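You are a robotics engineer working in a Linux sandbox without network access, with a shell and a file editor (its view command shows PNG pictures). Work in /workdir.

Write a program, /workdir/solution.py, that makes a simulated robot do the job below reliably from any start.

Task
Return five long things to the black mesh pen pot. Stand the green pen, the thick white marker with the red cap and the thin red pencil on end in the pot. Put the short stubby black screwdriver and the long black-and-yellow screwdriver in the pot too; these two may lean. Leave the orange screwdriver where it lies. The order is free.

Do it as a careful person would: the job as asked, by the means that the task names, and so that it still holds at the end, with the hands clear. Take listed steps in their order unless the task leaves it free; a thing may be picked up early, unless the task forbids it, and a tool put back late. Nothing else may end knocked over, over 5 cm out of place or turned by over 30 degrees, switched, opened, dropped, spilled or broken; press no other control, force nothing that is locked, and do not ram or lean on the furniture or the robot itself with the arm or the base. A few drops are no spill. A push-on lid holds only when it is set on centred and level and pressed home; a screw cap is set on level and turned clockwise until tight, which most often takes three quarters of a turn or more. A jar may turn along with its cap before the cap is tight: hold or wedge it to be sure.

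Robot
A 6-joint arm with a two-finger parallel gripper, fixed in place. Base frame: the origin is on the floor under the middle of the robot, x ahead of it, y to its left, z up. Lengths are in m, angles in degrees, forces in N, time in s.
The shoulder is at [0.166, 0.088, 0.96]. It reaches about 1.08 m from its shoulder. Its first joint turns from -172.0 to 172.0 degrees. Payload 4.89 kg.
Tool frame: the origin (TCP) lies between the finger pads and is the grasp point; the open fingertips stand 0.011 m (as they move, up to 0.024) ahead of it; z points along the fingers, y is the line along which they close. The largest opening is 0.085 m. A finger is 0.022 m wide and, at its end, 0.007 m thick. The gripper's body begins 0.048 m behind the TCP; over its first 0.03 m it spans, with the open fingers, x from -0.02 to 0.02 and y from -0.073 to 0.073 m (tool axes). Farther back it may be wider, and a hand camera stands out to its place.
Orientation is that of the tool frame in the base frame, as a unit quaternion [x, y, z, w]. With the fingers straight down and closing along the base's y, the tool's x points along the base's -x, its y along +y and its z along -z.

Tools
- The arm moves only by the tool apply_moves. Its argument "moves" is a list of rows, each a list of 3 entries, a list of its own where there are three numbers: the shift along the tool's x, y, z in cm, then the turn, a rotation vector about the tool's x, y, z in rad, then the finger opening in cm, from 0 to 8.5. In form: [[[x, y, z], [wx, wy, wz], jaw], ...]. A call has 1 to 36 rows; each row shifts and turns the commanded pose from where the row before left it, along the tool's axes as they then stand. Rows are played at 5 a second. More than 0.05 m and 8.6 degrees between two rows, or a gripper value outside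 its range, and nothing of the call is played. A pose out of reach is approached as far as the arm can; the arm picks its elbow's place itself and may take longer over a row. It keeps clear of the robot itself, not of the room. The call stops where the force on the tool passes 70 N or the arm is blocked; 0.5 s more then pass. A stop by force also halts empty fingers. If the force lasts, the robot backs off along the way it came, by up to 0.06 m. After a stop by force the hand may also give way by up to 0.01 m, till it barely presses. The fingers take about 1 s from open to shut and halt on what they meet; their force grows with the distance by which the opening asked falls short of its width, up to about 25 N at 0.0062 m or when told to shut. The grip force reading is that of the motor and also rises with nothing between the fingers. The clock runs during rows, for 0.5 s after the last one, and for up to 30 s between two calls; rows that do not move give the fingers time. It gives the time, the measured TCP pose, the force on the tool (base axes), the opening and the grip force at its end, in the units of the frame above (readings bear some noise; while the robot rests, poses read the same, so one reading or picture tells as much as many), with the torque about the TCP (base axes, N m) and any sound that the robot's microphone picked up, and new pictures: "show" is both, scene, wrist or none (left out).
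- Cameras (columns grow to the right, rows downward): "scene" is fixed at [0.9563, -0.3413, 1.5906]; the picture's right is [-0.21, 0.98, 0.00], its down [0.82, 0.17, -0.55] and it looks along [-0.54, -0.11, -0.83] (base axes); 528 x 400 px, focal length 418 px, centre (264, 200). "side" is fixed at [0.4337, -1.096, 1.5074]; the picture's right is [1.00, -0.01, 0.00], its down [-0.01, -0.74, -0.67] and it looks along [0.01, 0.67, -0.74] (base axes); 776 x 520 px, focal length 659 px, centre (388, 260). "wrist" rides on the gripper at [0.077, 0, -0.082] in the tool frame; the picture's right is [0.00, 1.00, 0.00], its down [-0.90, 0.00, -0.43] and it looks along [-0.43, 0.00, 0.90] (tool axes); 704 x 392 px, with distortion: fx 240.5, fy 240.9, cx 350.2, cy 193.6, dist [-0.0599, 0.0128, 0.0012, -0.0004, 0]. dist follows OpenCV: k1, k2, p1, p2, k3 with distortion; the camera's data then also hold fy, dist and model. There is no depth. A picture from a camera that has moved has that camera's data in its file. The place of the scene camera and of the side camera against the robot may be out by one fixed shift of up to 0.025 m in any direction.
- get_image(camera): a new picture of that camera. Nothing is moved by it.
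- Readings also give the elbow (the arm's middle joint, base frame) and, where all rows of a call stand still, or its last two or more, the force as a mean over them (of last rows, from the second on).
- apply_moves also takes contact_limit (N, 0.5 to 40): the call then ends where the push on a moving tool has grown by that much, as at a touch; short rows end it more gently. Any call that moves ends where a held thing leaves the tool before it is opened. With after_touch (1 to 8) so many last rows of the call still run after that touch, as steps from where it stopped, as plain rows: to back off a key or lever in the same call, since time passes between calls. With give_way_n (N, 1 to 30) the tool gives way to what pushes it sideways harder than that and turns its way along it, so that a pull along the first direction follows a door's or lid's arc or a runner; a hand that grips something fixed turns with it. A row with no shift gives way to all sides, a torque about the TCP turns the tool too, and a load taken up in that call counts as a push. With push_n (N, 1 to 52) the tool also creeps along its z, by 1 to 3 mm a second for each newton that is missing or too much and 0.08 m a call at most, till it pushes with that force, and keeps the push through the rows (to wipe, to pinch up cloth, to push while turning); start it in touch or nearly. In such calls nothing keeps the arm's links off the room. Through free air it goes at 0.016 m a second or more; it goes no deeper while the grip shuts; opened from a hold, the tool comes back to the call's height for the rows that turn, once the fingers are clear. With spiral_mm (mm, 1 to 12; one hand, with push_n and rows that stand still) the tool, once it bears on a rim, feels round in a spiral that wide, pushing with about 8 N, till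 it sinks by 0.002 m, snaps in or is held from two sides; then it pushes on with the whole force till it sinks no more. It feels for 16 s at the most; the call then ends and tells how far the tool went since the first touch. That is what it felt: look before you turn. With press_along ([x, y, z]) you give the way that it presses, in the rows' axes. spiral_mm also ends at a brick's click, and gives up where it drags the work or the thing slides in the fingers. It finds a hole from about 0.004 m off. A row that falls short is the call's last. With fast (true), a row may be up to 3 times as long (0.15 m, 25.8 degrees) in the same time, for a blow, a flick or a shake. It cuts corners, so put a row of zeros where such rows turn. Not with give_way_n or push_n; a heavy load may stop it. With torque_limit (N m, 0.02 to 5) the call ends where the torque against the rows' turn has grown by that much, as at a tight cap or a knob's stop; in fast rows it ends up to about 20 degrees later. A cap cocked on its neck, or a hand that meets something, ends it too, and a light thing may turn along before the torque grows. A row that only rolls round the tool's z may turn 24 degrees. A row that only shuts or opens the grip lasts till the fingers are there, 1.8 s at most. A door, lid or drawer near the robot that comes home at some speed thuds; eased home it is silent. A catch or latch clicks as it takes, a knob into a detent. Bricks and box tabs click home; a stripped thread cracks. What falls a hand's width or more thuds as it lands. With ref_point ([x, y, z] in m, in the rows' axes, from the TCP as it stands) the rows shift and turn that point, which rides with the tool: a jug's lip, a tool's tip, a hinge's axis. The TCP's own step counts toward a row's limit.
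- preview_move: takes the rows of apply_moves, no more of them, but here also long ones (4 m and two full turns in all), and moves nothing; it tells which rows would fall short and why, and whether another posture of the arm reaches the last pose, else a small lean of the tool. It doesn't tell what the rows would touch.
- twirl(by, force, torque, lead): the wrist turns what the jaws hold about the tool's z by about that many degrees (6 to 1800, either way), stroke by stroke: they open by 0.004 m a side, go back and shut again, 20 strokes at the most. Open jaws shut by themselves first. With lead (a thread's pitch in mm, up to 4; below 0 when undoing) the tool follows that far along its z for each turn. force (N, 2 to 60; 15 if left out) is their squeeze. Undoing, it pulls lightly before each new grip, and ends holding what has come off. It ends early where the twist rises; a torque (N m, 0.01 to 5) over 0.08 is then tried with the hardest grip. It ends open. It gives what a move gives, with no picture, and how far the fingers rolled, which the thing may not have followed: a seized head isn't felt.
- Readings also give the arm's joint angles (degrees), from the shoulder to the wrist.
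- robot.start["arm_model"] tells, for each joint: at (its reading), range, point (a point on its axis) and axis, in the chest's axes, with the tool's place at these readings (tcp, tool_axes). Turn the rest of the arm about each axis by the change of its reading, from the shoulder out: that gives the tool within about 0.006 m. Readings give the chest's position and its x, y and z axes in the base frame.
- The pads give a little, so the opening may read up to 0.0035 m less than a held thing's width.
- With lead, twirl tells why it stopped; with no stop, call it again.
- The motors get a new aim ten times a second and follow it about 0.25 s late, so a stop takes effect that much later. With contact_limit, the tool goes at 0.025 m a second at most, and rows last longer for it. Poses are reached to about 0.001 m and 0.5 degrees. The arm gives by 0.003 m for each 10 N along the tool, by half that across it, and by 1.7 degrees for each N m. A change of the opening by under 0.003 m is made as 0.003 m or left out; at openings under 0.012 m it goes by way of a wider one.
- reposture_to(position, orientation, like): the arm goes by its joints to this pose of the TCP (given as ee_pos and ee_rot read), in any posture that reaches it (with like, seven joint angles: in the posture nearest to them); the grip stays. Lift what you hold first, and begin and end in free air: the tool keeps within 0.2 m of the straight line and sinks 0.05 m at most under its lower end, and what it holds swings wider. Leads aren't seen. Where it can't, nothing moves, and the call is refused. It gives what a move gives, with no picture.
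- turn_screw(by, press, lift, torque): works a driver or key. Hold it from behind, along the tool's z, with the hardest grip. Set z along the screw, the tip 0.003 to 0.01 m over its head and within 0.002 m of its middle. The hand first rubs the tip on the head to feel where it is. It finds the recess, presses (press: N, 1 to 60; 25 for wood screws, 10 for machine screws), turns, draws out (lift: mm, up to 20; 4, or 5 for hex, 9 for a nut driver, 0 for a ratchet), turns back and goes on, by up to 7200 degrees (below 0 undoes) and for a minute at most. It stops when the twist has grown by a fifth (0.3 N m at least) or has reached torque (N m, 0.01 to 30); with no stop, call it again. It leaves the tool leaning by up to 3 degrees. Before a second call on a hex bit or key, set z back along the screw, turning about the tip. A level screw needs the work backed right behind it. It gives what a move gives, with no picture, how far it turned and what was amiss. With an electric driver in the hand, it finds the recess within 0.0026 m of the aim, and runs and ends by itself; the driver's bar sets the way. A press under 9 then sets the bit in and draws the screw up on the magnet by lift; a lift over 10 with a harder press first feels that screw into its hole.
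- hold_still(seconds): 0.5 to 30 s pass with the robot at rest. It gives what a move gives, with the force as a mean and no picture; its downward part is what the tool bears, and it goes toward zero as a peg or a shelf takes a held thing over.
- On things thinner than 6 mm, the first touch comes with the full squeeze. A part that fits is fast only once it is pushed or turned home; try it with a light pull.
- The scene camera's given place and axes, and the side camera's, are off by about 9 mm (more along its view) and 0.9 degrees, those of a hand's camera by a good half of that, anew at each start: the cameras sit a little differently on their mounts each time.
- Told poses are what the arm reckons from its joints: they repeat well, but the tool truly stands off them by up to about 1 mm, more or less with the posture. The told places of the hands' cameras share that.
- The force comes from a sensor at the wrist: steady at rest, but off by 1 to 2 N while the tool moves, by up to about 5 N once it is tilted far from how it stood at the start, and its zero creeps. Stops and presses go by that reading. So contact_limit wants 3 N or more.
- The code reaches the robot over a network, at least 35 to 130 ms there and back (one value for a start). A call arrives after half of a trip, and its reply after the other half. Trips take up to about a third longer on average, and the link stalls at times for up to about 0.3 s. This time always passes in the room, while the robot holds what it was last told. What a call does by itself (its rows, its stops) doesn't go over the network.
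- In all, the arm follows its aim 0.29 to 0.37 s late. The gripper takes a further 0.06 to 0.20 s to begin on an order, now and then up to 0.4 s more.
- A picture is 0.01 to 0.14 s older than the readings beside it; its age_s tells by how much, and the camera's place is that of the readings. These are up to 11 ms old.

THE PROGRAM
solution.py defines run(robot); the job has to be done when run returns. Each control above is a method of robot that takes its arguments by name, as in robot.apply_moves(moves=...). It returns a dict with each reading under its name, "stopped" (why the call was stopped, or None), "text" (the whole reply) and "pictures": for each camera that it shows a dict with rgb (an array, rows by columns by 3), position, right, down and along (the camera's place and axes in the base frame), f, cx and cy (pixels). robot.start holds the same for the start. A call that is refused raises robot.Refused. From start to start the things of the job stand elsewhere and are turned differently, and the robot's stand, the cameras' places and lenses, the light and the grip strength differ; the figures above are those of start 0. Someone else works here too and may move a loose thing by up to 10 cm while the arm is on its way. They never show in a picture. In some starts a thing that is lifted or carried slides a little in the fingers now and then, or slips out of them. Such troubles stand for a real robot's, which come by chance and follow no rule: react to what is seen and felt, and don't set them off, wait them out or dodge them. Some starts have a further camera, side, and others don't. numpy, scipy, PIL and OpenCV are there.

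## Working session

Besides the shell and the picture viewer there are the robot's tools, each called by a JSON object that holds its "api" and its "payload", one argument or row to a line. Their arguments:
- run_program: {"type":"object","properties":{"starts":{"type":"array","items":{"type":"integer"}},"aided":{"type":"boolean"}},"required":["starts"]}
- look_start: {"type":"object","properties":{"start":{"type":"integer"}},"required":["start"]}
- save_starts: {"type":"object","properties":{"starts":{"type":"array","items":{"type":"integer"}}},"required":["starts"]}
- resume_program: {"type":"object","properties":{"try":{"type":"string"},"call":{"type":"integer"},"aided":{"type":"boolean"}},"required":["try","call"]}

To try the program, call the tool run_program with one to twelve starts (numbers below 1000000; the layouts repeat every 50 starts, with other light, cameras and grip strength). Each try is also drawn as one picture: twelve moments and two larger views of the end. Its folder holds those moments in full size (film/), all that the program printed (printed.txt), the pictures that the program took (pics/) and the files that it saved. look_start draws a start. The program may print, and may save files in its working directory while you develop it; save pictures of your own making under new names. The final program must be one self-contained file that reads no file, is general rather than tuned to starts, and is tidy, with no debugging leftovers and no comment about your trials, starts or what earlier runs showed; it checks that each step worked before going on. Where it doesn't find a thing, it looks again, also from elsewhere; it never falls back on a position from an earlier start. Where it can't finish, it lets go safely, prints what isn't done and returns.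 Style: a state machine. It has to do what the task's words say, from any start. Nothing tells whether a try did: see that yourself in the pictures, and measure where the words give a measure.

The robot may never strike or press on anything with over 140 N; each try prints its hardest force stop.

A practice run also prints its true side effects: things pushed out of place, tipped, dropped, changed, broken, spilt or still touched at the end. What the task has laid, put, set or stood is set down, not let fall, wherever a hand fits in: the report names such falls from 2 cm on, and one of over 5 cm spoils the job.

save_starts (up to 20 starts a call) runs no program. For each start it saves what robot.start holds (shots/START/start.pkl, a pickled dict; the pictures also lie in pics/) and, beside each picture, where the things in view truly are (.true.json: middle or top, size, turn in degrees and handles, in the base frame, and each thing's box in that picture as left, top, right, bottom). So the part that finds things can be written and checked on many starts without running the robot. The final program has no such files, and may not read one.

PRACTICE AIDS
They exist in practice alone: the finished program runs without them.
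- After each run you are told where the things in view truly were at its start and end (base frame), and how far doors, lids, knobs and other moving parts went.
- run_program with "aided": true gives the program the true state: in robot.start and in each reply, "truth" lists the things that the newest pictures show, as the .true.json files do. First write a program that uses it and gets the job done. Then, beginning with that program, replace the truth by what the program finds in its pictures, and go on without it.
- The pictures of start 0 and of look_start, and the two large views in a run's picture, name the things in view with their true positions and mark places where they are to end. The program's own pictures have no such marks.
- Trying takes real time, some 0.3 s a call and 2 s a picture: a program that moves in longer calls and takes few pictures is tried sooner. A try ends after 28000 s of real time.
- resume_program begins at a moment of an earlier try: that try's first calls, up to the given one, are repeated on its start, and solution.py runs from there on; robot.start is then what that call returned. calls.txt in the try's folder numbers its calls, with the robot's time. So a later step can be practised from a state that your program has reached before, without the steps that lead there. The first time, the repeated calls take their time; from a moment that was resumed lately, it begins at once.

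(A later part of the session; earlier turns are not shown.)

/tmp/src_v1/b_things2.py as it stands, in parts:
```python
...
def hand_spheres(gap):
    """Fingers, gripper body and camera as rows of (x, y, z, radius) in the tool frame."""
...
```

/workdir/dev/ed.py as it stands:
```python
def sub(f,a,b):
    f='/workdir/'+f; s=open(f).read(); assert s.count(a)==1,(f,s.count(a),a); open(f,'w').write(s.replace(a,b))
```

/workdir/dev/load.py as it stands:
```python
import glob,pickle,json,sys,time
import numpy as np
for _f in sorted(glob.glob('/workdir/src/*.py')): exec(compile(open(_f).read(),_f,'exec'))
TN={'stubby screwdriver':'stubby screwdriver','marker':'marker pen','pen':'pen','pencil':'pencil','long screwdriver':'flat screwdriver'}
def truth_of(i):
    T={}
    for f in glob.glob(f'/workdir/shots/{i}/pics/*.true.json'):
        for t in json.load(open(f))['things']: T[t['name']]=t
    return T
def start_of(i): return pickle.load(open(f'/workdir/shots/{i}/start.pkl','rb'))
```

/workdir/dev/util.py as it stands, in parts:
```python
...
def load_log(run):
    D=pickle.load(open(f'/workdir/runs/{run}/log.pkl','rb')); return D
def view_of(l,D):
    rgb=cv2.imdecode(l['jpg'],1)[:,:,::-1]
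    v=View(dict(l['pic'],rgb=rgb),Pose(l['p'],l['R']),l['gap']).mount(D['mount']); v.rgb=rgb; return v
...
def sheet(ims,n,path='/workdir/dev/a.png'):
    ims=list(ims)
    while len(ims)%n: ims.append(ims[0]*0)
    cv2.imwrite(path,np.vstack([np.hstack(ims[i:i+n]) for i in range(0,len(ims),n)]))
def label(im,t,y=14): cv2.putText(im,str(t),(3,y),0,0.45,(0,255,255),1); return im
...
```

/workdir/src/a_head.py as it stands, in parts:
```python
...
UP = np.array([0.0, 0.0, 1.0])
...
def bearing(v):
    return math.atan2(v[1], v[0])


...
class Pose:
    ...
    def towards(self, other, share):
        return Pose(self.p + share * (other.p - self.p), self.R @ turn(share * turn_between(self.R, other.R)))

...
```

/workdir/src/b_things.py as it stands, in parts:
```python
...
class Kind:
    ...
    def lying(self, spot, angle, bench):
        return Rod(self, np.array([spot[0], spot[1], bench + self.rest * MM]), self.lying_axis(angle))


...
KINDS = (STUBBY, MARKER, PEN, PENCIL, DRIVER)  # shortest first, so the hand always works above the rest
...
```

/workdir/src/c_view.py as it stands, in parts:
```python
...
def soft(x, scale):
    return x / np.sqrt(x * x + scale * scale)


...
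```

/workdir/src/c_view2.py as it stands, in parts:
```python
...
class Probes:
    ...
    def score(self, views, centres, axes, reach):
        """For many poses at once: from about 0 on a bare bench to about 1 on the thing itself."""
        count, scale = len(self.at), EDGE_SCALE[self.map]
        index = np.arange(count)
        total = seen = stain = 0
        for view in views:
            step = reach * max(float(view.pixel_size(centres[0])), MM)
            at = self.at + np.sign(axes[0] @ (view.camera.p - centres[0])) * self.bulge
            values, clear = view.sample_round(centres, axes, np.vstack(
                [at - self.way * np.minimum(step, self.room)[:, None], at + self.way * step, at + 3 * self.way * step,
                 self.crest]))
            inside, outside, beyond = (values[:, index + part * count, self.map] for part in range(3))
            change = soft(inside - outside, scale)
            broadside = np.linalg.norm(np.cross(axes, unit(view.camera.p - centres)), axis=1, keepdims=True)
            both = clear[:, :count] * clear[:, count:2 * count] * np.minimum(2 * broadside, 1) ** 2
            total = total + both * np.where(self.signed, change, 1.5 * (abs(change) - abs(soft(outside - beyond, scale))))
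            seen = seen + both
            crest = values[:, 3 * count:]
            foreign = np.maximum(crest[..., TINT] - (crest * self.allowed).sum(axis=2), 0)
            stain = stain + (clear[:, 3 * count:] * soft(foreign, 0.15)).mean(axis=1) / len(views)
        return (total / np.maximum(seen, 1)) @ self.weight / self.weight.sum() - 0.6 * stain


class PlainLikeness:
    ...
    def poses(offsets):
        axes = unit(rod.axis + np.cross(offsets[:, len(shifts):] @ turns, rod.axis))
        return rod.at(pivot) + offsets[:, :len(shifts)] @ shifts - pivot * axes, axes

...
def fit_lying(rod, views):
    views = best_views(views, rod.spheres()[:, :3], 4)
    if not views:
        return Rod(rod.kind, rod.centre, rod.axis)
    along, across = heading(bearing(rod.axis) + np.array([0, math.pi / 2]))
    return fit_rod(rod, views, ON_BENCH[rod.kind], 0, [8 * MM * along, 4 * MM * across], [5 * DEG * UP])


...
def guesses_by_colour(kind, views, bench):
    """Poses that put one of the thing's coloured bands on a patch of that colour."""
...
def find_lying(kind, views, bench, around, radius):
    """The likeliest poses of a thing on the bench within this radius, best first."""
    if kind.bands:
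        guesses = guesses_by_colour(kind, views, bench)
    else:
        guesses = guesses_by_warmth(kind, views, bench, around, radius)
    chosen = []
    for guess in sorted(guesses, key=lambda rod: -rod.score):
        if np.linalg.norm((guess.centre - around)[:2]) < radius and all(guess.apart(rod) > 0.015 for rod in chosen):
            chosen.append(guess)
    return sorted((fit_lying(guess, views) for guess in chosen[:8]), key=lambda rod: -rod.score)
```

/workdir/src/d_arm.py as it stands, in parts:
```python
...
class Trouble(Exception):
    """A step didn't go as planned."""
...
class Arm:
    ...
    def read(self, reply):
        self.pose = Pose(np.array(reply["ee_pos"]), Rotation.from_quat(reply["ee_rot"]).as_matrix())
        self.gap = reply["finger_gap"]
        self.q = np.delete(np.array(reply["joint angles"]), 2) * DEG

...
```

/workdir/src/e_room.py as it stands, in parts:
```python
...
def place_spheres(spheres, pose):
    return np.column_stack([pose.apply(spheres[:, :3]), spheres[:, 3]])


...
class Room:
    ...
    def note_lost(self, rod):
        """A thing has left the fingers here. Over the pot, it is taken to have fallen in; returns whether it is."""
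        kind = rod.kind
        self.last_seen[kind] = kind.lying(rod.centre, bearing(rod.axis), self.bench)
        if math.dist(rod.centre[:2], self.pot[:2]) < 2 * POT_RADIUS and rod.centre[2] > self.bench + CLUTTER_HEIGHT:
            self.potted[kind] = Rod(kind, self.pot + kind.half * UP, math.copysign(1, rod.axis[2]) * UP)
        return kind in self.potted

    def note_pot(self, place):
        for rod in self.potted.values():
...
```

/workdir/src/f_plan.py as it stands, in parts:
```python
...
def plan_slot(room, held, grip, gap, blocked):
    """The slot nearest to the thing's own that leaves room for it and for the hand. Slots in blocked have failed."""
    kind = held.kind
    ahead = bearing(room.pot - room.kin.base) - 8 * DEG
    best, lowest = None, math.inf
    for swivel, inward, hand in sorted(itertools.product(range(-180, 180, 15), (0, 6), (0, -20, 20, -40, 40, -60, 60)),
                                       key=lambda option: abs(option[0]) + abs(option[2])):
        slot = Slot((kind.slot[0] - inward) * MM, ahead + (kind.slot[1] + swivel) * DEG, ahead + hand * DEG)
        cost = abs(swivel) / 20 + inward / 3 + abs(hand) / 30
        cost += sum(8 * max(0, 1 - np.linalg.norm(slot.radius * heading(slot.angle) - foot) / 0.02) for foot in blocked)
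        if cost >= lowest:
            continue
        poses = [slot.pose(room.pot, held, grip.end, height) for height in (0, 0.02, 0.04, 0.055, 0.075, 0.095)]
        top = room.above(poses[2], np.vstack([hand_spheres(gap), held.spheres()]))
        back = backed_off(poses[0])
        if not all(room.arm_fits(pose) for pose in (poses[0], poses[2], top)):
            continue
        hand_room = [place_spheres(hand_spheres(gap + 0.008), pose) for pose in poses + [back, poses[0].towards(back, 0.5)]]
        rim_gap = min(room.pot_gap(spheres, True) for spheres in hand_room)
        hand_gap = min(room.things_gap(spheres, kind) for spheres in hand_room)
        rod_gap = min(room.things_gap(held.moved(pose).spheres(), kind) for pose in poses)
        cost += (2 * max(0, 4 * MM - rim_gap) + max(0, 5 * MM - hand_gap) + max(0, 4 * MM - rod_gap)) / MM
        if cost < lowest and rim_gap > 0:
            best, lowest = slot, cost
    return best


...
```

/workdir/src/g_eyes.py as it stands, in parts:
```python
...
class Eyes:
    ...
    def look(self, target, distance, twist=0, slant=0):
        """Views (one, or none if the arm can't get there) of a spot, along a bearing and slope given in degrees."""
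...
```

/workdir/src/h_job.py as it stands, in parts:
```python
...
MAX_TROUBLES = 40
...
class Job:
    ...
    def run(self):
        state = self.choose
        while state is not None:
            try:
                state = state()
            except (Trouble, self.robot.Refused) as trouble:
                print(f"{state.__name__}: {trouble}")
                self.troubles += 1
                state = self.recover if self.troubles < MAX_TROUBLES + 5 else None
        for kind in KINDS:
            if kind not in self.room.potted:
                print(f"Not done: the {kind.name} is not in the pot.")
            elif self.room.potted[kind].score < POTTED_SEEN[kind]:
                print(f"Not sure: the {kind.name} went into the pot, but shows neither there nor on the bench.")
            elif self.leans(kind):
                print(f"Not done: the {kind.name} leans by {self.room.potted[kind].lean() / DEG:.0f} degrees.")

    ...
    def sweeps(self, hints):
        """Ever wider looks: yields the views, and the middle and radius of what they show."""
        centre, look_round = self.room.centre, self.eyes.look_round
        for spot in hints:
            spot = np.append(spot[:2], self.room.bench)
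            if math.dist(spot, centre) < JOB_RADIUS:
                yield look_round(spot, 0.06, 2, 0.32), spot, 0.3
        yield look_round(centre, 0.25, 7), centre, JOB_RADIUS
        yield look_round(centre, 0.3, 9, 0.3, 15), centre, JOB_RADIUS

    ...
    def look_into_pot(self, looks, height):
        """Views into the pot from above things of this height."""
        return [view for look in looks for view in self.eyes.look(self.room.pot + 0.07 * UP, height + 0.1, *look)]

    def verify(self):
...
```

```bash
cd /workdir && python3 - <<'E'
exec(open('dev/ed.py').read())
sub('src/c_view2.py','''            total = total + both * np.where(self.signed, change, 1.5 * (abs(change) - abs(soft(outside - beyond, scale))))
''','''            sharpness = 1.5 * (abs(change) - abs(soft(outside - beyond, scale)))
            total = total + both * np.where(self.signed, change, sharpness)
''')
sub('src/c_view2.py','''    if kind.bands:
        guesses = guesses_by_colour(kind, views, bench)
''','''    if not views:
        return []
    if kind.bands:
        guesses = guesses_by_colour(kind, views, bench)
''')
sub('src/f_plan.py','''        hand_room = [place_spheres(hand_spheres(gap + 0.008), pose) for pose in poses + [back, poses[0].towards(back, 0.5)]]
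''','''        hand_room = [place_spheres(hand_spheres(gap + 0.008), pose)
                     for pose in poses + [poses[0].towards(back, 0.5), back]]
''')
sub('src/e_room.py','''        self.last_seen[kind] = kind.lying(rod.centre, bearing(rod.axis), self.bench)
        if math.dist''','''        if math.dist''')
sub('src/e_room.py','''math.copysign(1, rod.axis[2]) * UP)
''','''math.copysign(1, rod.axis[2]) * UP)
        else:
            self.last_seen[kind] = kind.lying(rod.centre, bearing(rod.axis), self.bench)
''')
sub('src/h_job.py','''        return [view for look in looks for view in self.eyes.look(self.room.pot + 0.07 * UP, height + 0.1, *look)]
''','''        views = [view for look in looks for view in self.eyes.look(self.room.pot + 0.07 * UP, height + 0.1, *look)]
        if not views:
            raise Trouble("the arm can't get a look into the pot")
        return views
''')
sub('src/h_job.py','''                state = self.recover if self.troubles < MAX_TROUBLES + 5 else None
        for kind in KINDS:
''','''                state = self.recover if self.troubles < MAX_TROUBLES + 5 else None
        self.report()

    def report(self):
        for kind in KINDS:
''')
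E
python3 dev/lint.py; sh dev/mk.sh
```

```text
unused ['__init__']
1636 lines
```

{"api": "run_program", "payload": {
  "starts": [68,69,70,71,72,73,74,75,76,77],
  "aided": true
}}

```text
start 68: the program ran to its end; ended at 438 s after 219 calls; force stops 0; side effects: none; picture: runs/022_start68/film.png
truly, at the start (base frame, m): pen middle [0.862, -0.372, 0.755], turned 53.0 degrees; pen pot middle [0.337, -0.757, 0.799], turned -174.0 degrees; marker pen middle [0.825, -0.473, 0.759], turned 8.0 degrees; pencil middle [0.601, -0.381, 0.754], turned 72.0 degrees; stubby screwdriver middle [0.39, -0.534, 0.766], turned 104.0 degrees; flat screwdriver middle [0.403, -0.637, 0.765], turned 12.0 degrees
truly, at the end (base frame, m): pen middle [0.314, -0.746, 0.824], turned -16.0 degrees; pen pot middle [0.338, -0.758, 0.799], turned -174.0 degrees; marker pen middle [0.316, -0.766, 0.821], turned -74.0 degrees; pencil middle [0.363, -0.739, 0.839], turned 24.0 degrees; stubby screwdriver middle [0.345, -0.772, 0.801], turned 120.0 degrees; flat screwdriver middle [0.331, -0.719, 0.852], turned -77.0 degrees; parts scale middle [0.19, -0.77, 0.759], turned 180.0 degrees; parts scale tare button middle [0.135, -0.684, 0.769], slid to -0.0 (shut 0.0, open 0.002); pliers middle [0.251, -0.952, 0.758], turned 168.0 degrees; nut middle [0.002, -0.698, 0.768], turned -180.0 degrees; nut middle [-0.024, -0.73, 0.768], turned -155.0 degrees; steel parts dish middle [-0.02, -0.71, 0.771], turned 180.0 degrees; cross screwdriver middle [0.388, -0.985, 0.765], turned -94.0 degrees; nut middle [-0.042, -0.694, 0.768], turned -130.0 degrees; sponge middle [-0.035, -0.85, 0.766]; empty tape core middle [0.25, -1.05, 0.759], turned 180.0 degrees
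truly, parts that move: left arrow key slides from 0 (shut) to 2 (open) mm: -0 at the start, -0 to -0 on the way, -0 at the end; down arrow key slides from 0 (shut) to 2 (open) mm: -0 at the start, -0 to -0 on the way, -0 at the end; right arrow key slides from 0 (shut) to 2 (open) mm: -0 at the start, -0 to -0 on the way, -0 at the end; right Ctrl key slides from 0 (shut) to 2 (open) mm: -0 at the start, -0 to -0 on the way, -0 at the end; Alt Gr key slides from 0 (shut) to 2 (open) mm: -0 at the start, -0 to -0 on the way, -0 at the end; up arrow key slides from 0 (shut) to 2 (open) mm: -0 at the start, -0 to -0 on the way, -0 at the end; space bar slides from 0 (shut) to 2 (open) mm: -0 at the start, -0 to -0 on the way, -0 at the end; parts scale tare button slides from 0 (shut) to 2 (open) mm: -0 at the start, -0 to -0 on the way, -0 at the end

start 69: the program ran to its end; ended at 322 s after 165 calls; force stops 0; side effects: none; picture: runs/022_start69/film.png
truly, at the start (base frame, m): pen middle [0.575, -0.456, 0.755], turned 123.0 degrees; pen pot middle [0.406, -0.709, 0.799], turned -33.0 degrees; marker pen middle [0.75, -0.39, 0.759], turned 109.0 degrees; pencil middle [0.521, -0.595, 0.754], turned -18.0 degrees; stubby screwdriver middle [0.474, -0.399, 0.766], turned -84.0 degrees; flat screwdriver middle [0.29, -0.592, 0.765], turned 99.0 degrees
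truly, at the end (base frame, m): pen middle [0.387, -0.69, 0.824], turned -58.0 degrees; pen pot middle [0.406, -0.709, 0.799], turned -33.0 degrees; marker pen middle [0.387, -0.719, 0.821], turned -66.0 degrees; pencil middle [0.427, -0.686, 0.839], turned -135.0 degrees; stubby screwdriver middle [0.417, -0.721, 0.801], turned 124.0 degrees; flat screwdriver middle [0.401, -0.671, 0.859], turned -97.0 degrees; parts scale middle [0.14, -0.72, 0.759], turned 180.0 degrees; cross screwdriver middle [0.338, -0.935, 0.765], turned -94.0 degrees; pliers middle [0.201, -0.902, 0.758], turned 168.0 degrees; parts scale tare button middle [0.085, -0.634, 0.769], slid to -0.0 (shut 0.0, open 0.002); blue backup stick middle [0.587, -0.775, 0.754], turned -70.0 degrees; orange rescue stick middle [0.577, -0.822, 0.754], turned -105.0 degrees; red power slider middle [0.45, -0.99, 0.783], slid to 0.011 (shut 0.0, open 0.011); white data plug at the switch middle [0.515, -0.926, 0.765], turned -180.0 degrees; insulating tape middle [0.265, -1.015, 0.759], turned 180.0 degrees; empty tape core middle [0.2, -1.0, 0.759], turned 180.0 degrees
truly, parts that move: right arrow key slides from 0 (shut) to 2 (open) mm: -0 at the start, -0 to -0 on the way, -0 at the end; down arrow key slides from 0 (shut) to 2 (open) mm: -0 at the start, -0 to -0 on the way, -0 at the end; left arrow key slides from 0 (shut) to 2 (open) mm: -0 at the start, -0 to -0 on the way, -0 at the end; up arrow key slides from 0 (shut) to 2 (open) mm: -0 at the start, -0 to -0 on the way, -0 at the end; right Ctrl key slides from 0 (shut) to 2 (open) mm: -0 at the start, -0 to -0 on the way, -0 at the end; right Shift key slides from 0 (shut) to 2 (open) mm: -0 at the start, -0 to -0 on the way, -0 at the end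; Alt Gr key slides from 0 (shut) to 2 (open) mm: -0 at the start, -0 to -0 on the way, -0 at the end; parts scale tare button slides from 0 (shut) to 2 (open) mm: -0 at the start, -0 to -0 on the way, -0 at the end

start 70: the program ran to its end; ended at 317 s after 165 calls; force stops 0; side effects: none; picture: runs/022_start70/film.png
truly, at the start (base frame, m): pen middle [0.31, 0.757, 0.755], turned 146.0 degrees; pen pot middle [0.711, 0.283, 0.799], turned -146.0 degrees; marker pen middle [0.313, 0.585, 0.759], turned 146.0 degrees; pencil middle [0.457, 0.435, 0.754], turned -104.0 degrees; stubby screwdriver middle [0.289, 0.275, 0.766], turned 121.0 degrees; flat screwdriver middle [0.499, 0.255, 0.765], turned 180.0 degrees
truly, at the end (base frame, m): pen middle [0.692, 0.264, 0.824], turned -141.0 degrees; pen pot middle [0.712, 0.284, 0.799], turned -146.0 degrees; marker pen middle [0.72, 0.264, 0.821], turned 20.0 degrees; pencil middle [0.688, 0.304, 0.839], turned 135.0 degrees; stubby screwdriver middle [0.723, 0.294, 0.801], turned -150.0 degrees; flat screwdriver middle [0.674, 0.281, 0.859], turned -10.0 degrees; parts scale middle [0.67, 0.09, 0.759], turned -90.0 degrees; pliers middle [0.852, 0.151, 0.758], turned -102.0 degrees; parts scale tare button middle [0.584, 0.035, 0.769], slid to -0.0 (shut 0.0, open 0.002); cross screwdriver middle [0.885, 0.288, 0.765], turned -4.0 degrees; empty tape core middle [0.95, 0.15, 0.759], turned -90.0 degrees; insulating tape middle [0.965, 0.215, 0.759], turned -90.0 degrees; nut middle [0.598, -0.098, 0.768], turned -90.0 degrees; red power slider middle [0.94, 0.4, 0.783], slid to 0.011 (shut 0.0, open 0.011); bolt middle [1.101, 0.283, 1.008], turned -95.0 degrees; nut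 middle [0.63, -0.124, 0.768], turned -65.0 degrees
truly, parts that move: down arrow key slides from 0 (shut) to 2 (open) mm: -0 at the start, -0 to -0 on the way, -0 at the end; right Ctrl key slides from 0 (shut) to 2 (open) mm: -0 at the start, -0 to -0 on the way, -0 at the end; right arrow key slides from 0 (shut) to 2 (open) mm: -0 at the start, -0 to -0 on the way, -0 at the end; Alt Gr key slides from 0 (shut) to 2 (open) mm: -0 at the start, -0 to -0 on the way, -0 at the end; up arrow key slides from 0 (shut) to 2 (open) mm: -0 at the start, -0 to -0 on the way, -0 at the end; space bar slides from 0 (shut) to 2 (open) mm: -0 at the start, -0 to -0 on the way, -0 at the end; Slash key slides from 0 (shut) to 2 (open) mm: -0 at the start, -0 to -0 on the way, -0 at the end; left arrow key slides from 0 (shut) to 2 (open) mm: -0 at the start, -0 to -0 on the way, -0 at the end

start 71: the program ran to its end; ended at 587 s after 312 calls; force stops 0; side effects: none; picture: runs/022_start71/film.png
truly, at the start (base frame, m): pen middle [0.816, -0.544, 0.755], turned 2.0 degrees; pen pot middle [0.464, -0.849, 0.799], turned -13.0 degrees; marker pen middle [0.516, -0.378, 0.759], turned 169.0 degrees; pencil middle [0.54, -0.485, 0.754], turned 1.0 degrees; stubby screwdriver middle [0.381, -0.543, 0.766], turned -15.0 degrees; flat screwdriver middle [0.3, -0.635, 0.765], turned -180.0 degrees
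truly, at the end (base frame, m): pen middle [0.448, -0.83, 0.824], turned -43.0 degrees; pen pot middle [0.467, -0.85, 0.799], turned -14.0 degrees; marker pen middle [0.449, -0.861, 0.821], turned -14.0 degrees; pencil middle [0.437, -0.841, 0.839], turned -21.0 degrees; stubby screwdriver middle [0.476, -0.863, 0.801], turned 123.0 degrees; flat screwdriver middle [0.467, -0.811, 0.856], turned -78.0 degrees; cross screwdriver middle [0.338, -0.985, 0.765], turned -94.0 degrees; red power slider middle [0.45, -1.04, 0.783], slid to 0.011 (shut 0.0, open 0.011); white data plug at the switch middle [0.515, -0.976, 0.765], turned -180.0 degrees; pliers middle [0.201, -0.952, 0.758], turned 168.0 degrees; orange rescue stick middle [0.577, -0.872, 0.754], turned -105.0 degrees; network switch middle [0.5, -1.023, 0.765], turned -180.0 degrees; blue backup stick middle [0.587, -0.825, 0.754], turned -70.0 degrees; parts scale middle [0.14, -0.77, 0.759], turned 180.0 degrees; insulating tape middle [0.265, -1.065, 0.759], turned 180.0 degrees; empty tape core middle [0.2, -1.05, 0.759], turned 180.0 degrees
truly, parts that move: left arrow key slides from 0 (shut) to 2 (open) mm: -0 at the start, -0 to -0 on the way, -0 at the end; down arrow key slides from 0 (shut) to 2 (open) mm: -0 at the start, -0 to -0 on the way, -0 at the end; right arrow key slides from 0 (shut) to 2 (open) mm: -0 at the start, -0 to -0 on the way, -0 at the end; right Ctrl key slides from 0 (shut) to 2 (open) mm: -0 at the start, -0 to -0 on the way, -0 at the end; Alt Gr key slides from 0 (shut) to 2 (open) mm: -0 at the start, -0 to -0 on the way, -0 at the end; up arrow key slides from 0 (shut) to 2 (open) mm: -0 at the start, -0 to -0 on the way, -0 at the end; space bar slides from 0 (shut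) to 2 (open) mm: -0 at the start, -0 to -0 on the way, -0 at the end; parts scale tare button slides from 0 (shut) to 2 (open) mm: -0 at the start, -0 to -0 on the way, -0 at the end
approach: the marker is not where it was seen
carry: stopped in row 16: the held thing left the tool; the commanded pose is now the measured one
lay: stopped in row 9: the held thing left the tool; the commanded pose is now the measured one
take: stopped in row 6: the held thing left the tool; the commanded pose is now the measured one
take: stopped in row 6: the held thing left the tool; the commanded pose is now the measured one
carry: stopped in row 8: the held thing left the tool; the commanded pose is now the measured one

start 72: the program ran to its end; ended at 376 s after 189 calls; force stops 0; side effects: none; picture: runs/022_start72/film.png
truly, at the start (base frame, m): pen middle [0.673, -0.434, 0.755], turned -136.0 degrees; pen pot middle [0.574, -0.675, 0.799], turned -175.0 degrees; marker pen middle [0.667, -0.512, 0.759], turned -178.0 degrees; pencil middle [0.334, -0.476, 0.754], turned -171.0 degrees; stubby screwdriver middle [0.421, -0.344, 0.766], turned -113.0 degrees; flat screwdriver middle [0.415, -0.642, 0.765], turned -72.0 degrees
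truly, at the end (base frame, m): pen middle [0.553, -0.661, 0.824], turned 147.0 degrees; pen pot middle [0.576, -0.676, 0.799], turned -176.0 degrees; marker pen middle [0.561, -0.69, 0.821], turned -57.0 degrees; pencil middle [0.594, -0.651, 0.84], turned 51.0 degrees; stubby screwdriver middle [0.588, -0.686, 0.801], turned 134.0 degrees; flat screwdriver middle [0.569, -0.637, 0.856], turned -77.0 degrees; blue backup stick middle [0.587, -0.775, 0.754], turned -70.0 degrees; orange rescue stick middle [0.577, -0.822, 0.754], turned -105.0 degrees; memory card middle [0.648, -0.678, 0.751], turned -140.0 degrees; memory card middle [0.654, -0.728, 0.751], turned 162.0 degrees; spare drive middle [0.65, -0.788, 0.751], turned -156.0 degrees; brass spacer middle [0.643, -0.847, 0.753], turned -75.0 degrees; white data plug at the switch middle [0.515, -0.926, 0.765], turned -180.0 degrees; brass spacer middle [0.665, -0.832, 0.753], turned -20.0 degrees; brass spacer middle [0.628, -0.875, 0.753], turned -118.0 degrees; brass spacer middle [0.662, -0.862, 0.753], turned -160.0 degrees
truly, parts that move: right arrow key slides from 0 (shut) to 2 (open) mm: -0 at the start, -0 to -0 on the way, -0 at the end; down arrow key slides from 0 (shut) to 2 (open) mm: -0 at the start, -0 to -0 on the way, -0 at the end; left arrow key slides from 0 (shut) to 2 (open) mm: -0 at the start, -0 to -0 on the way, -0 at the end; up arrow key slides from 0 (shut) to 2 (open) mm: -0 at the start, -0 to -0 on the way, -0 at the end; right Ctrl key slides from 0 (shut) to 2 (open) mm: -0 at the start, -0 to -0 on the way, -0 at the end; right Shift key slides from 0 (shut) to 2 (open) mm: -0 at the start, -0 to -0 on the way, -0 at the end; Alt Gr key slides from 0 (shut) to 2 (open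) mm: -0 at the start, -0 to -0 on the way, -0 at the end; parts scale tare button slides from 0 (shut) to 2 (open) mm: -0 at the start, -0 to -0 on the way, -0 at the end

start 73: the program ran to its end; ended at 815 s after 407 calls; force stops 0; side effects: stubby screwdriver on the floor; picture: runs/022_start73/film.png
truly, at the start (base frame, m): pen middle [0.774, -0.324, 0.755], turned 51.0 degrees; pen pot middle [0.409, -0.761, 0.799], turned 71.0 degrees; marker pen middle [0.62, -0.343, 0.759], turned -2.0 degrees; pencil middle [0.398, -0.394, 0.754], turned -44.0 degrees; stubby screwdriver middle [0.428, -0.597, 0.766], turned -23.0 degrees; flat screwdriver middle [0.286, -0.606, 0.765], turned 76.0 degrees
truly, at the end (base frame, m): pen middle [0.39, -0.742, 0.824], turned 135.0 degrees; pen pot middle [0.409, -0.761, 0.799], turned 71.0 degrees; marker pen middle [0.393, -0.773, 0.821], turned 77.0 degrees; pencil middle [0.429, -0.738, 0.839], turned 69.0 degrees; flat screwdriver middle [0.401, -0.723, 0.857], turned -85.0 degrees; memory card middle [0.648, -0.678, 0.751], turned -140.0 degrees; memory card middle [0.654, -0.728, 0.751], turned 162.0 degrees; spare drive middle [0.65, -0.788, 0.751], turned -156.0 degrees; blue backup stick middle [0.587, -0.775, 0.754], turned -70.0 degrees; brass spacer middle [0.665, -0.832, 0.753], turned -20.0 degrees; orange rescue stick middle [0.577, -0.822, 0.754], turned -105.0 degrees; brass spacer middle [0.643, -0.847, 0.753], turned -75.0 degrees; brass spacer middle [0.662, -0.862, 0.753], turned -160.0 degrees; brass spacer middle [0.628, -0.875, 0.753], turned -118.0 degrees; right arrow key middle [0.89, -0.743, 0.762], slid to -0.0 (shut 0.0, open 0.002); down arrow key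 middle [0.906, -0.733, 0.762], slid to -0.0 (shut 0.0, open 0.002)
truly, parts that move: left arrow key slides from 0 (shut) to 2 (open) mm: -0 at the start, -0 to -0 on the way, -0 at the end; down arrow key slides from 0 (shut) to 2 (open) mm: -0 at the start, -0 to -0 on the way, -0 at the end; right arrow key slides from 0 (shut) to 2 (open) mm: -0 at the start, -0 to -0 on the way, -0 at the end; right Ctrl key slides from 0 (shut) to 2 (open) mm: -0 at the start, -0 to -0 on the way, -0 at the end; Alt Gr key slides from 0 (shut) to 2 (open) mm: -0 at the start, -0 to -0 on the way, -0 at the end; up arrow key slides from 0 (shut) to 2 (open) mm: -0 at the start, -0 to -0 on the way, -0 at the end; Slash key slides from 0 (shut) to 2 (open) mm: -0 at the start, -0 to -0 on the way, -0 at the end; parts scale tare button slides from 0 (shut) to 2 (open) mm: -0 at the start, -0 to -0 on the way, -0 at the end
take: stopped in row 5: the held thing left the tool; the commanded pose is now the measured one
take: stopped in row 5: the held thing left the tool; the commanded pose is now the measured one
take: stopped in row 5: the held thing left the tool; the commanded pose is now the measured one
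approach: the stubby screwdriver is not where it was seen
lay: stopped in row 10: the held thing left the tool; the commanded pose is now the measured one
The stubby screwdriver is nowhere to be seen.
The stubby screwdriver is nowhere to be seen.
take: stopped in row 6: the held thing left the tool; the commanded pose is now the measured one
Not done: the stubby screwdriver is not in the pot.
Not sure: the marker went into the pot, but shows neither there nor on the bench.

start 74: the program ran to its end; ended at 591 s after 306 calls; force stops 0; side effects: backup stick was pushed out of place; drive was pushed out of place; picture: runs/022_start74/film.png
truly, at the start (base frame, m): pen middle [0.837, -0.518, 0.755], turned 19.0 degrees; pen pot middle [0.403, -0.824, 0.799], turned 2.0 degrees; marker pen middle [0.663, -0.586, 0.759], turned 103.0 degrees; pencil middle [0.534, -0.46, 0.754], turned -173.0 degrees; stubby screwdriver middle [0.506, -0.385, 0.766], turned 42.0 degrees; flat screwdriver middle [0.282, -0.653, 0.765], turned -87.0 degrees; parts scale tare button middle [0.085, -0.684, 0.769], slid to -0.0 (shut 0.0, open 0.002); parts scale middle [0.14, -0.77, 0.759], turned 180.0 degrees; nut middle [-0.048, -0.698, 0.768], turned -180.0 degrees; steel parts dish middle [-0.07, -0.71, 0.771], turned 180.0 degrees
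truly, at the end (base frame, m): pen middle [0.392, -0.802, 0.824], turned -75.0 degrees; pen pot middle [0.405, -0.826, 0.799], turned 2.0 degrees; marker pen middle [0.383, -0.83, 0.821], turned -72.0 degrees; pencil middle [0.42, -0.799, 0.839], turned 78.0 degrees; stubby screwdriver middle [0.413, -0.84, 0.801], turned 122.0 degrees; flat screwdriver middle [0.473, -0.834, 0.765], turned 130.0 degrees; cross screwdriver middle [0.338, -0.985, 0.765], turned -94.0 degrees; pliers middle [0.201, -0.952, 0.758], turned 168.0 degrees; parts scale middle [0.14, -0.77, 0.759], turned 180.0 degrees; red power slider middle [0.45, -1.04, 0.783], slid to 0.011 (shut 0.0, open 0.011); parts scale tare button middle [0.085, -0.684, 0.769], slid to -0.0 (shut 0.0, open 0.002); insulating tape middle [0.265, -1.065, 0.759], turned 180.0 degrees; white data plug at the switch middle [0.515, -0.976, 0.765], turned -180.0 degrees; empty tape core middle [0.2, -1.05, 0.759], turned 180.0 degrees; bolt middle [0.333, -1.201, 1.008], turned 175.0 degrees; orange rescue stick middle [0.576, -0.874, 0.754], turned -94.0 degrees
truly, parts that move: parts scale tare button slides from 0 (shut) to 2 (open) mm: -0 at the start, -0 to -0 on the way, -0 at the end; left arrow key slides from 0 (shut) to 2 (open) mm: -0 at the start, -0 to -0 on the way, -0 at the end; right Ctrl key slides from 0 (shut) to 2 (open) mm: -0 at the start, -0 to -0 on the way, -0 at the end; Alt Gr key slides from 0 (shut) to 2 (open) mm: -0 at the start, -0 to -0 on the way, -0 at the end; right Shift key slides from 0 (shut) to 2 (open) mm: -0 at the start, -0 to -0 on the way, -0 at the end; Slash key slides from 0 (shut) to 2 (open) mm: -0 at the start, -0 to -0 on the way, -0 at the end; full stop key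 slides from 0 (shut) to 2 (open) mm: -0 at the start, -0 to -0 on the way, -0 at the end; Comma key slides from 0 (shut) to 2 (open) mm: -0 at the start, -0 to -0 on the way, -0 at the end
carry: stopped in row 18: the held thing left the tool; the commanded pose is now the measured one
approach: there is no way to take the long screwdriver
The long screwdriver is nowhere to be seen.
The long screwdriver is nowhere to be seen.
approach: there is no way to take the long screwdriver
The long screwdriver is nowhere to be seen.
Not done: the long screwdriver is not in the pot.

start 75: the program ran to its end; ended at 396 s after 195 calls; force stops 0; side effects: none; picture: runs/022_start75/film.png
truly, at the start (base frame, m): pen middle [0.83, -0.418, 0.755], turned 116.0 degrees; pen pot middle [0.292, -0.757, 0.799], turned 171.0 degrees; marker pen middle [0.573, -0.313, 0.759], turned 17.0 degrees; pencil middle [0.398, -0.401, 0.754], turned 146.0 degrees; stubby screwdriver middle [0.529, -0.625, 0.766], turned -61.0 degrees; flat screwdriver middle [0.39, -0.597, 0.765], turned 101.0 degrees; parts scale tare button middle [0.035, -0.634, 0.769], slid to -0.0 (shut 0.0, open 0.002); parts scale middle [0.09, -0.72, 0.759], turned 180.0 degrees; nut middle [-0.098, -0.648, 0.768], turned -180.0 degrees; steel parts dish middle [-0.12, -0.66, 0.771], turned 180.0 degrees; nut middle [-0.142, -0.644, 0.768], turned -130.0 degrees; nut middle [-0.124, -0.68, 0.768], turned -155.0 degrees
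truly, at the end (base frame, m): pen middle [0.271, -0.743, 0.823], turned 134.0 degrees; pen pot middle [0.293, -0.758, 0.799], turned 171.0 degrees; marker pen middle [0.272, -0.766, 0.821], turned -77.0 degrees; pencil middle [0.311, -0.733, 0.839], turned 73.0 degrees; stubby screwdriver middle [0.3, -0.772, 0.801], turned 122.0 degrees; flat screwdriver middle [0.276, -0.722, 0.857], turned -64.0 degrees; blue backup stick middle [0.537, -0.775, 0.754], turned -70.0 degrees; orange rescue stick middle [0.527, -0.822, 0.754], turned -105.0 degrees; cross screwdriver middle [0.288, -0.935, 0.765], turned -94.0 degrees; white data plug at the switch middle [0.465, -0.926, 0.765], turned -180.0 degrees; red power slider middle [0.4, -0.99, 0.783], slid to 0.011 (shut 0.0, open 0.011); network switch middle [0.45, -0.973, 0.765], turned -180.0 degrees; spare drive middle [0.6, -0.788, 0.751], turned -156.0 degrees; memory card middle [0.604, -0.728, 0.751], turned 162.0 degrees; brass spacer middle [0.578, -0.875, 0.753], turned -118.0 degrees; memory card middle [0.598, -0.678, 0.751], turned -140.0 degrees
truly, parts that move: parts scale tare button slides from 0 (shut) to 2 (open) mm: -0 at the start, -0 to -0 on the way, -0 at the end; space bar slides from 0 (shut) to 2 (open) mm: -0 at the start, -0 to -0 on the way, -0 at the end; Alt key slides from 0 (shut) to 2 (open) mm: -0 at the start, -0 to -0 on the way, -0 at the end; Alt Gr key slides from 0 (shut) to 2 (open) mm: -0 at the start, -0 to -0 on the way, -0 at the end; Menu key slides from 0 (shut) to 2 (open) mm: -0 at the start, -0 to -0 on the way, -0 at the end; FN key slides from 0 (shut) to 2 (open) mm: -0 at the start, -0 to -0 on the way, -0 at the end; right Ctrl key slides from 0 (shut) to 2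 (open) mm: -0 at the start, -0 to -0 on the way, -0 at the end; B key slides from 0 (shut) to 2 (open) mm: -0 at the start, -0 to -0 on the way, -0 at the end

start 76: the program ran to its end; ended at 449 s after 231 calls; force stops 0; side effects: none; picture: runs/022_start76/film.png
truly, at the start (base frame, m): pen middle [0.693, -0.396, 0.755], turned 36.0 degrees; pen pot middle [0.316, -0.673, 0.799], turned 139.0 degrees; marker pen middle [0.427, -0.411, 0.759], turned 91.0 degrees; pencil middle [0.233, -0.461, 0.754], turned -1.0 degrees; stubby screwdriver middle [0.5, -0.518, 0.766], turned -71.0 degrees; flat screwdriver middle [0.25, -0.585, 0.765], turned 180.0 degrees; parts scale tare button middle [0.035, -0.634, 0.769], slid to -0.0 (shut 0.0, open 0.002); nut middle [-0.098, -0.648, 0.768], turned 180.0 degrees; nut middle [-0.142, -0.644, 0.768], turned -130.0 degrees; steel parts dish middle [-0.12, -0.66, 0.771], turned 180.0 degrees; nut middle [-0.124, -0.68, 0.768], turned -155.0 degrees; parts scale middle [0.09, -0.72, 0.759], turned 180.0 degrees
truly, at the end (base frame, m): pen middle [0.299, -0.644, 0.824], turned 134.0 degrees; pen pot middle [0.316, -0.664, 0.799], turned 121.0 degrees; marker pen middle [0.294, -0.669, 0.821], turned -93.0 degrees; pencil middle [0.338, -0.643, 0.839], turned 58.0 degrees; stubby screwdriver middle [0.324, -0.677, 0.801], turned 65.0 degrees; flat screwdriver middle [0.316, -0.625, 0.858], turned -92.0 degrees; parts scale middle [0.09, -0.72, 0.759], turned 180.0 degrees; parts scale tare button middle [0.035, -0.634, 0.769], slid to -0.0 (shut 0.0, open 0.002); pliers middle [0.15, -0.902, 0.758], turned 168.0 degrees; cross screwdriver middle [0.288, -0.935, 0.765], turned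 -94.0 degrees; nut middle [-0.098, -0.648, 0.768], turned 180.0 degrees; steel parts dish middle [-0.12, -0.66, 0.771], turned 180.0 degrees; nut middle [-0.124, -0.68, 0.768], turned -155.0 degrees; blue backup stick middle [0.537, -0.775, 0.754], turned -70.0 degrees; orange rescue stick middle [0.527, -0.822, 0.754], turned -105.0 degrees
truly, parts that move: parts scale tare button slides from 0 (shut) to 2 (open) mm: -0 at the start, -0 to -0 on the way, -0 at the end; right arrow key slides from 0 (shut) to 2 (open) mm: -0 at the start, -0 to -0 on the way, -0 at the end; down arrow key slides from 0 (shut) to 2 (open) mm: -0 at the start, -0 to -0 on the way, -0 at the end; left arrow key slides from 0 (shut) to 2 (open) mm: -0 at the start, -0 to -0 on the way, -0 at the end; up arrow key slides from 0 (shut) to 2 (open) mm: -0 at the start, -0 to -0 on the way, -0 at the end; right Ctrl key slides from 0 (shut) to 2 (open) mm: -0 at the start, -0 to -0 on the way, -0 at the end; right Shift key slides from 0 (shut) to 2 (open) mm: -0 at the start, -0 to -0 on the way, -0 at the end; Alt Gr key slides from 0 (shut) to 2 (open) mm: -0 at the start, -0 to -0 on the way, -0 at the end
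insert: the stubby screwdriver didn't get to the bottom of the pot
insert: the stubby screwdriver didn't get to the bottom of the pot
insert: the stubby screwdriver didn't get to the bottom of the pot

start 77: the program ran to its end; ended at 753 s after 359 calls; force stops 0; side effects: none; picture: runs/022_start77/film.png
truly, at the start (base frame, m): pen middle [0.55, -0.395, 0.755], turned 85.0 degrees; pen pot middle [0.501, -0.697, 0.799], turned -80.0 degrees; marker pen middle [0.797, -0.442, 0.759], turned 166.0 degrees; pencil middle [0.469, -0.464, 0.754], turned -121.0 degrees; stubby screwdriver middle [0.253, -0.386, 0.766], turned 31.0 degrees; flat screwdriver middle [0.335, -0.706, 0.765], turned -44.0 degrees; parts scale tare button middle [0.085, -0.634, 0.769], slid to -0.0 (shut 0.0, open 0.002); parts scale middle [0.14, -0.72, 0.759], turned 180.0 degrees
truly, at the end (base frame, m): pen middle [0.523, -0.708, 0.821], turned 9.0 degrees; pen pot middle [0.504, -0.697, 0.799], turned -80.0 degrees; marker pen middle [0.487, -0.716, 0.821], turned -5.0 degrees; pencil middle [0.514, -0.668, 0.839], turned -96.0 degrees; stubby screwdriver middle [0.471, -0.475, 0.766], turned 40.0 degrees; flat screwdriver middle [0.482, -0.668, 0.847], turned -40.0 degrees; blue backup stick middle [0.587, -0.775, 0.754], turned -70.0 degrees; orange rescue stick middle [0.577, -0.822, 0.754], turned -105.0 degrees; memory card middle [0.648, -0.678, 0.751], turned -140.0 degrees; memory card middle [0.654, -0.728, 0.751], turned 162.0 degrees; cross screwdriver middle [0.338, -0.935, 0.765], turned -94.0 degrees; white data plug at the switch middle [0.515, -0.926, 0.765], turned -180.0 degrees; spare drive middle [0.65, -0.788, 0.751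], turned -156.0 degrees; brass spacer middle [0.643, -0.847, 0.753], turned -75.0 degrees; red power slider middle [0.45, -0.99, 0.783], slid to 0.011 (shut 0.0, open 0.011); brass spacer middle [0.628, -0.875, 0.753], turned -118.0 degrees
truly, parts that move: parts scale tare button slides from 0 (shut) to 2 (open) mm: -0 at the start, -0 to -0 on the way, -0 at the end; left arrow key slides from 0 (shut) to 2 (open) mm: -0 at the start, -0 to -0 on the way, -0 at the end; down arrow key slides from 0 (shut) to 2 (open) mm: -0 at the start, -0 to -0 on the way, -0 at the end; right Ctrl key slides from 0 (shut) to 2 (open) mm: -0 at the start, -0 to -0 on the way, -0 at the end; Alt Gr key slides from 0 (shut) to 2 (open) mm: -0 at the start, -0 to -0 on the way, -0 at the end; up arrow key slides from 0 (shut) to 2 (open) mm: -0 at the start, -0 to -0 on the way, -0 at the end; Slash key slides from 0 (shut) to 2 (open) mm: -0 at the start, -0 to -0 on the way, -0 at the end; full stop key slides from 0 (shut) to 2 (open) mm: -0 at the start, -0 to -0 on the way, -0 at the end
carry: stopped in row 5: the held thing left the tool; the commanded pose is now the measured one
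The stubby screwdriver is nowhere to be seen.
carry: stopped in row 13: the held thing left the tool; the commanded pose is now the measured one
The stubby screwdriver is nowhere to be seen.
The stubby screwdriver is nowhere to be seen.
Not done: the stubby screwdriver is not in the pot.
```

```bash
cd /workdir && grep -v "locate_pot ok\|pot_strayed ok\|verify  .*lean" runs/022_start77/trace.txt | grep "stub\|TROUBLE" | cut -c1-150 | head -24; echo; grep -v "locate_pot ok\|pot_strayed ok\|verify  .*lean" runs/022_start73/trace.txt | cut -c1-160 | sed 's/; the commanded pose is now the measured one//; s/the held thing left the tool/LEFT/' | sed -n 7,42p
```

```text
  20    36 survey   locate stub 0.79 [ 0.256 -0.388] err 1 -3 -1 yaw 1
  22    53 approach locate stub 0.78 [ 0.257 -0.387] err 3 -3 -1 yaw 1
  25    58 approach locate stub 0.76 [ 0.258 -0.386] err 5 -2 -0 yaw -1
  26    60 approach stub end -1 slant 35 potting 1 -> take
  32    70 carry    TROUBLE stub Trouble('stopped in row 5: the held thing left the tool; the commanded pose is now the measured one') gap 0.0 at [ 0.
  38    80 search   locate stub NO [0.66, 0.47, 0.42]
  52   110 search   locate stub NO [0.59, 0.55, 0.53]
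  70   148 search   locate stub NO [0.5, 0.49, 0.4]
  88   189 carry    TROUBLE mark Trouble('stopped in row 13: the held thing left the tool; the commanded pose is now the measured one') gap 0.0 at [ 0
  94   197 search   locate stub NO [0.67, 0.44, 0.4]
 108   226 search   locate stub NO [0.57, 0.55, 0.52]
 126   266 search   locate stub NO [0.51, 0.5, 0.41]
 171   347 search   locate stub NO [0.67, 0.43, 0.4]
 185   376 search   locate stub NO [0.56, 0.55, 0.53]
 203   414 search   locate stub NO [0.5, 0.47, 0.47]

  22    57 approach locate stub 0.72 [ 0.431 -0.6  ] err 4 -2 -1 yaw -0
  25    62 approach locate stub 0.70 [ 0.431 -0.6  ] err 4 -2 -1 yaw 3
  26    64 approach stub end 1 slant 90 potting 0 -> take
  28    70 take       touch dz -3.8 F [-0.1, 0.2, 1.1]
  31    74 take     TROUBLE stub Trouble('stopped in row 5: LEFT') gap 0.0 at [ 0.406 -0.591
  38    85 search   locate stub 0.83 [ 0.457 -0.596] err 4 -1 -1 yaw -1
  40    94 approach locate stub 0.86 [ 0.458 -0.597] err 5 -1 -1 yaw -1
  43    99 approach locate stub 0.79 [ 0.459 -0.596] err 5 -1 -1 yaw -2
  44   101 approach stub end 1 slant 90 potting 0 -> take
  46   106 take       touch dz -3.7 F [-0.3, 0.2, 0.8]
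  49   110 take     slant 90 place -26 gap 35.5
  51   118 lay        touch z 38 F [-0.2, -0.4, 0.8]
  57   129 approach locate stub 0.73 [ 0.452 -0.599] err 3 -3 -1 yaw -1
  60   134 approach locate stub 0.72 [ 0.452 -0.599] err 3 -3 -1 yaw -2
  61   136 approach stub end -1 slant 35 potting 1 -> take
  63   141 take       touch dz -1.0 F [-1.7, -0.9, 2.6]
  66   144 take     TROUBLE stub Trouble('stopped in row 5: LEFT') gap 0.0 at [ 0.492 -0.574
  72   155 search   locate stub 0.80 [ 0.463 -0.593] err 3 -3 -1 yaw -1
  74   159 approach locate stub 0.81 [ 0.463 -0.593] err 3 -3 -1 yaw -0
  77   164 approach locate stub 0.80 [ 0.462 -0.592] err 3 -2 -1 yaw -1
  78   166 approach stub end -1 slant 35 potting 1 -> take
  80   171 take       touch dz -1.3 F [-2.1, -1.0, 2.9]
  83   175 take     TROUBLE stub Trouble('stopped in row 5: LEFT') gap 0.0 at [ 0.503 -0.57 
  89   186 search   locate stub 0.52 [ 0.357 -0.841] err -376 202 -52 yaw 141
  91   193 approach locate stub 0.64 [ 0.34  -0.934] err 492 -152 77 yaw -47
  91   193 approach stub end -1 slant 75 potting 0 -> recover
  94   199 approach locate stub 0.65 [ 0.339 -0.939] err 492 -167 78 yaw -46
  97   204 approach locate stub NO [0.54, 0.41, 0.4]
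  97   204 approach TROUBLE stub Trouble('the stubby screwdriver is not where it was seen') gap 52.9 at [ 0.342 -0.907  0.817]
 102   218 search   locate stub NO [0.39, 0.39, 0.38]
 116   249 search   locate stub 0.59 [ 0.556 -0.463] err 4 -1 5 yaw 1
 118   259 approach locate stub 0.81 [ 0.558 -0.465] err 6 -0 5 yaw -3
 118   259 approach stub end 1 slant 90 potting 0 -> recover
 120   267 approach locate stub 0.67 [ 0.557 -0.462] err 3 1 5 yaw -3
 123   272 approach locate stub 0.68 [ 0.56  -0.467] err 9 0 6 yaw -2
 124   274 approach stub end -1 slant 90 potting 0 -> take
```

```bash
cd /workdir && S='s/; the commanded pose is now the measured one//; s/the held thing left the tool/LEFT/'; awk '$1>=124 && $1<=150' runs/022_start73/trace.txt | sed "$S" | cut -c1-140; grep "verify   *mark" runs/022_start73/trace.txt | cut -c1-100; echo; grep drvr runs/022_start74/trace.txt | sed "$S" | cut -c1-140; echo; awk '$1>=20 && $1<=75' runs/022_start76/trace.txt | sed "$S" | cut -c1-150
```

```text
 124   274 approach stub end -1 slant 90 potting 0 -> take
 126   279 take       touch dz -3.7 F [-0.4, 0.2, 1.2]
 129   283 take     slant 90 place -26 gap 35.5
 130   286 lay      TROUBLE stub Trouble('stopped in row 10: LEFT') gap 0.0 at [ 0.569 -0.441  0.884]
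 136   293 search   locate stub NO [0.5, 0.45, 0.4]
 150   323 search   locate stub NO [0.47, 0.41, 0.35]
 205   432 verify     mark 0.44 lean 1 az 48 err 2 2 -1 yaw -102 true 0
 276   577 verify     mark 0.40 lean 5 az -23 err 2 2 4 yaw -172 true 0
 324   654 verify     mark 0.37 lean 5 az -46 err 2 -1 5 yaw 165 true 0
 365   734 verify     mark 0.28 lean 6 az -25 err 2 1 6 yaw -175 true 0

  20    39 survey   locate drvr 0.79 [ 0.282 -0.652] err -1 0 -2 yaw -1
 138   284 approach locate drvr 0.75 [ 0.281 -0.65 ] err -3 -0 -2 yaw -1
 141   289 approach locate drvr 0.77 [ 0.281 -0.651] err -2 -1 -2 yaw -1
 142   290 approach drvr end 1 slant 55 potting 1 -> take
 148   305 carry    TROUBLE drvr Trouble('stopped in row 18: LEFT') gap 0.0 at [ 0.415 -0.724  1.09 ]
 156   316 search   locate drvr 0.51 [ 0.472 -0.833] err 1 -0 -2 yaw 1
 156   316 approach TROUBLE drvr Trouble('there is no way to take the long screwdriver') gap 50.4 at [ 0.385 -0.775  0.978]
 162   323 search   locate drvr NO [0.38, 0.38, 0.23]
 176   352 search   locate drvr NO [0.42, 0.26, 0.24]
 194   386 search   locate drvr NO [0.43, 0.23, 0.23]
 206   407 search   locate drvr NO [0.37, 0.26, 0.25]
 210   413 search   locate drvr NO [0.43, 0.43, 0.27]
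 224   442 search   locate drvr NO [0.42, 0.42, 0.27]
 242   477 search   locate drvr NO [0.44, 0.44, 0.22]
 254   497 search   locate drvr NO [0.36, 0.26, 0.23]
 258   503 search   locate drvr 0.46 [ 0.472 -0.833] err 1 0 -2 yaw 1
 258   503 approach TROUBLE drvr Trouble('there is no way to take the long screwdriver') gap 50.4 at [ 0.391 -0.856  0.987]
 264   509 search   locate drvr NO [0.38, 0.38, 0.23]
 268   515 search   locate drvr NO [0.44, 0.44, 0.38]
 282   545 search   locate drvr NO [0.4, 0.26, 0.26]
 300   579 search   locate drvr NO [0.43, 0.43, 0.43]

  20    38 survey   locate_pot ok 0.61 err [ 1. -2.]
  20    38 survey   locate drvr 0.69 [ 0.251 -0.587] err -1 2 -2 yaw -1
  20    38 survey   locate pncl 0.83 [ 0.234 -0.464] err 1 -3 0 yaw 1
  20    38 survey   locate pen 0.64 [ 0.694 -0.397] err 0 -1 1 yaw 0
  20    38 survey   locate mark 0.88 [ 0.426 -0.412] err -1 1 1 yaw 0
  20    38 survey   locate stub 0.71 [ 0.499 -0.521] err 3 -2 -0 yaw 1
  20    38 survey   bench 0.7506 mount [-0.7  4.1  4.2  8.3 10.4 -5.3]
  22    54 approach locate stub 0.74 [ 0.501 -0.522] err 4 -1 -0 yaw -1
  25    60 approach locate stub 0.80 [ 0.501 -0.523] err 6 -1 -0 yaw -1
  26    62 approach stub end 1 slant 90 potting 0 -> take
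  28    67 take       touch dz -4.5 F [-0.5, -0.1, 0.2]
  31    70 take     slant 90 place -26 gap 35.5
  34    80 lay        touch z 22 F [-0.4, 0.6, -0.7]
  40    91 approach locate stub 0.80 [ 0.5  -0.49] err 4 0 -0 yaw 0
  43    96 approach locate stub 0.81 [ 0.499 -0.489] err 3 -0 -0 yaw -0
  44    99 approach stub end -1 slant 35 potting 1 -> take
  46   103 take       touch dz -2.1 F [-1.5, -0.8, 0.1]
  49   107 take     slant 35 place 27 gap 6.1
  51   110 carry    locate_pot ok 0.65 err [ 1. -2.]
  51   110 carry    slot r 18 az 18 hand 20 -> insert
  54   115 insert   pot_strayed ok 0.00 err [ 1. -2.]
  55   120 insert     touch foot [ 10. -16.  19.] F [-0.2, -1.0, -0.6]
  55   120 insert   TROUBLE stub Trouble("the stubby screwdriver didn't get to the bottom of the pot") gap 6.1 at [ 0.318 -0.678  0.865]
  59   124 carry    locate_pot ok 0.76 err [ 1. -2.]
  59   124 carry    slot r 18 az -42 hand -40 -> insert
  62   130 insert   pot_strayed ok 0.00 err [ 1. -2.]
  63   134 insert     touch foot [ -8. -16.  51.] F [0.9, -0.7, 0.1]
  63   134 insert   TROUBLE stub Trouble("the stubby screwdriver didn't get to the bottom of the pot") gap 6.1 at [ 0.308 -0.665  0.897]
  67   139 carry    locate_pot ok 0.77 err [ 2. -2.]
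  67   139 carry    slot r 18 az 63 hand 60 -> insert
  70   146 insert   pot_strayed ok 0.00 err [ 2. -2.]
  71   149 insert     touch foot [18. -4. 52.] F [-1.0, -0.8, -1.6]
  71   149 insert   TROUBLE stub Trouble("the stubby screwdriver didn't get to the bottom of the pot") gap 6.1 at [ 0.314 -0.658  0.897]
  75   154 carry    locate_pot ok 0.74 err [ 1. -2.]
  75   154 carry    slot r 18 az 3 hand 0 -> insert
```

```bash
cd /workdir && cat > dev/t_pics.py <<'E'
exec(open('/workdir/dev/util.py').read())
ims=[]
for a in sys.argv[1:]:
    run,ns=a.split(':'); D=load_log(run)
    for n in map(int,ns.split(',')):
        l=min(D['log'],key=lambda l:abs(l['n']-n)); v=view_of(l,D)
        ims.append(label(cv2.resize(np.clip(v.rgb[:,:,::-1]*1.2,0,255).astype(np.uint8),(598,333),interpolation=cv2.INTER_AREA),'%s %d'%(run[-2:],l['n'])))
        print(run,l['n'],{k[:6]:(np.round(t['centre'],3).tolist(),t.get('yaw')) for k,t in l['truth'].items() if k in('stubby screwdriver','flat screwdriver')})
sheet(ims,2)
E
python3 dev/t_pics.py 022_start77:38 022_start73:118,150 022_start74:215
```

```text
022_start77 38 {'flat s': ([0.335, -0.706, 0.765], -44.0), 'stubby': ([0.471, -0.476, 0.767], 38.0)}
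022_start73 118 {'flat s': ([0.286, -0.606, 0.765], 76.0), 'stubby': ([0.554, -0.459, 0.76], -50.0)}
022_start73 150 {'flat s': ([0.286, -0.606, 0.765], 76.0), 'stubby': ([0.451, -0.796, 0.016], -112.0)}
022_start74 214 {'stubby': ([0.413, -0.84, 0.801], 122.0), 'flat s': ([0.473, -0.834, 0.765], 130.0)}
```

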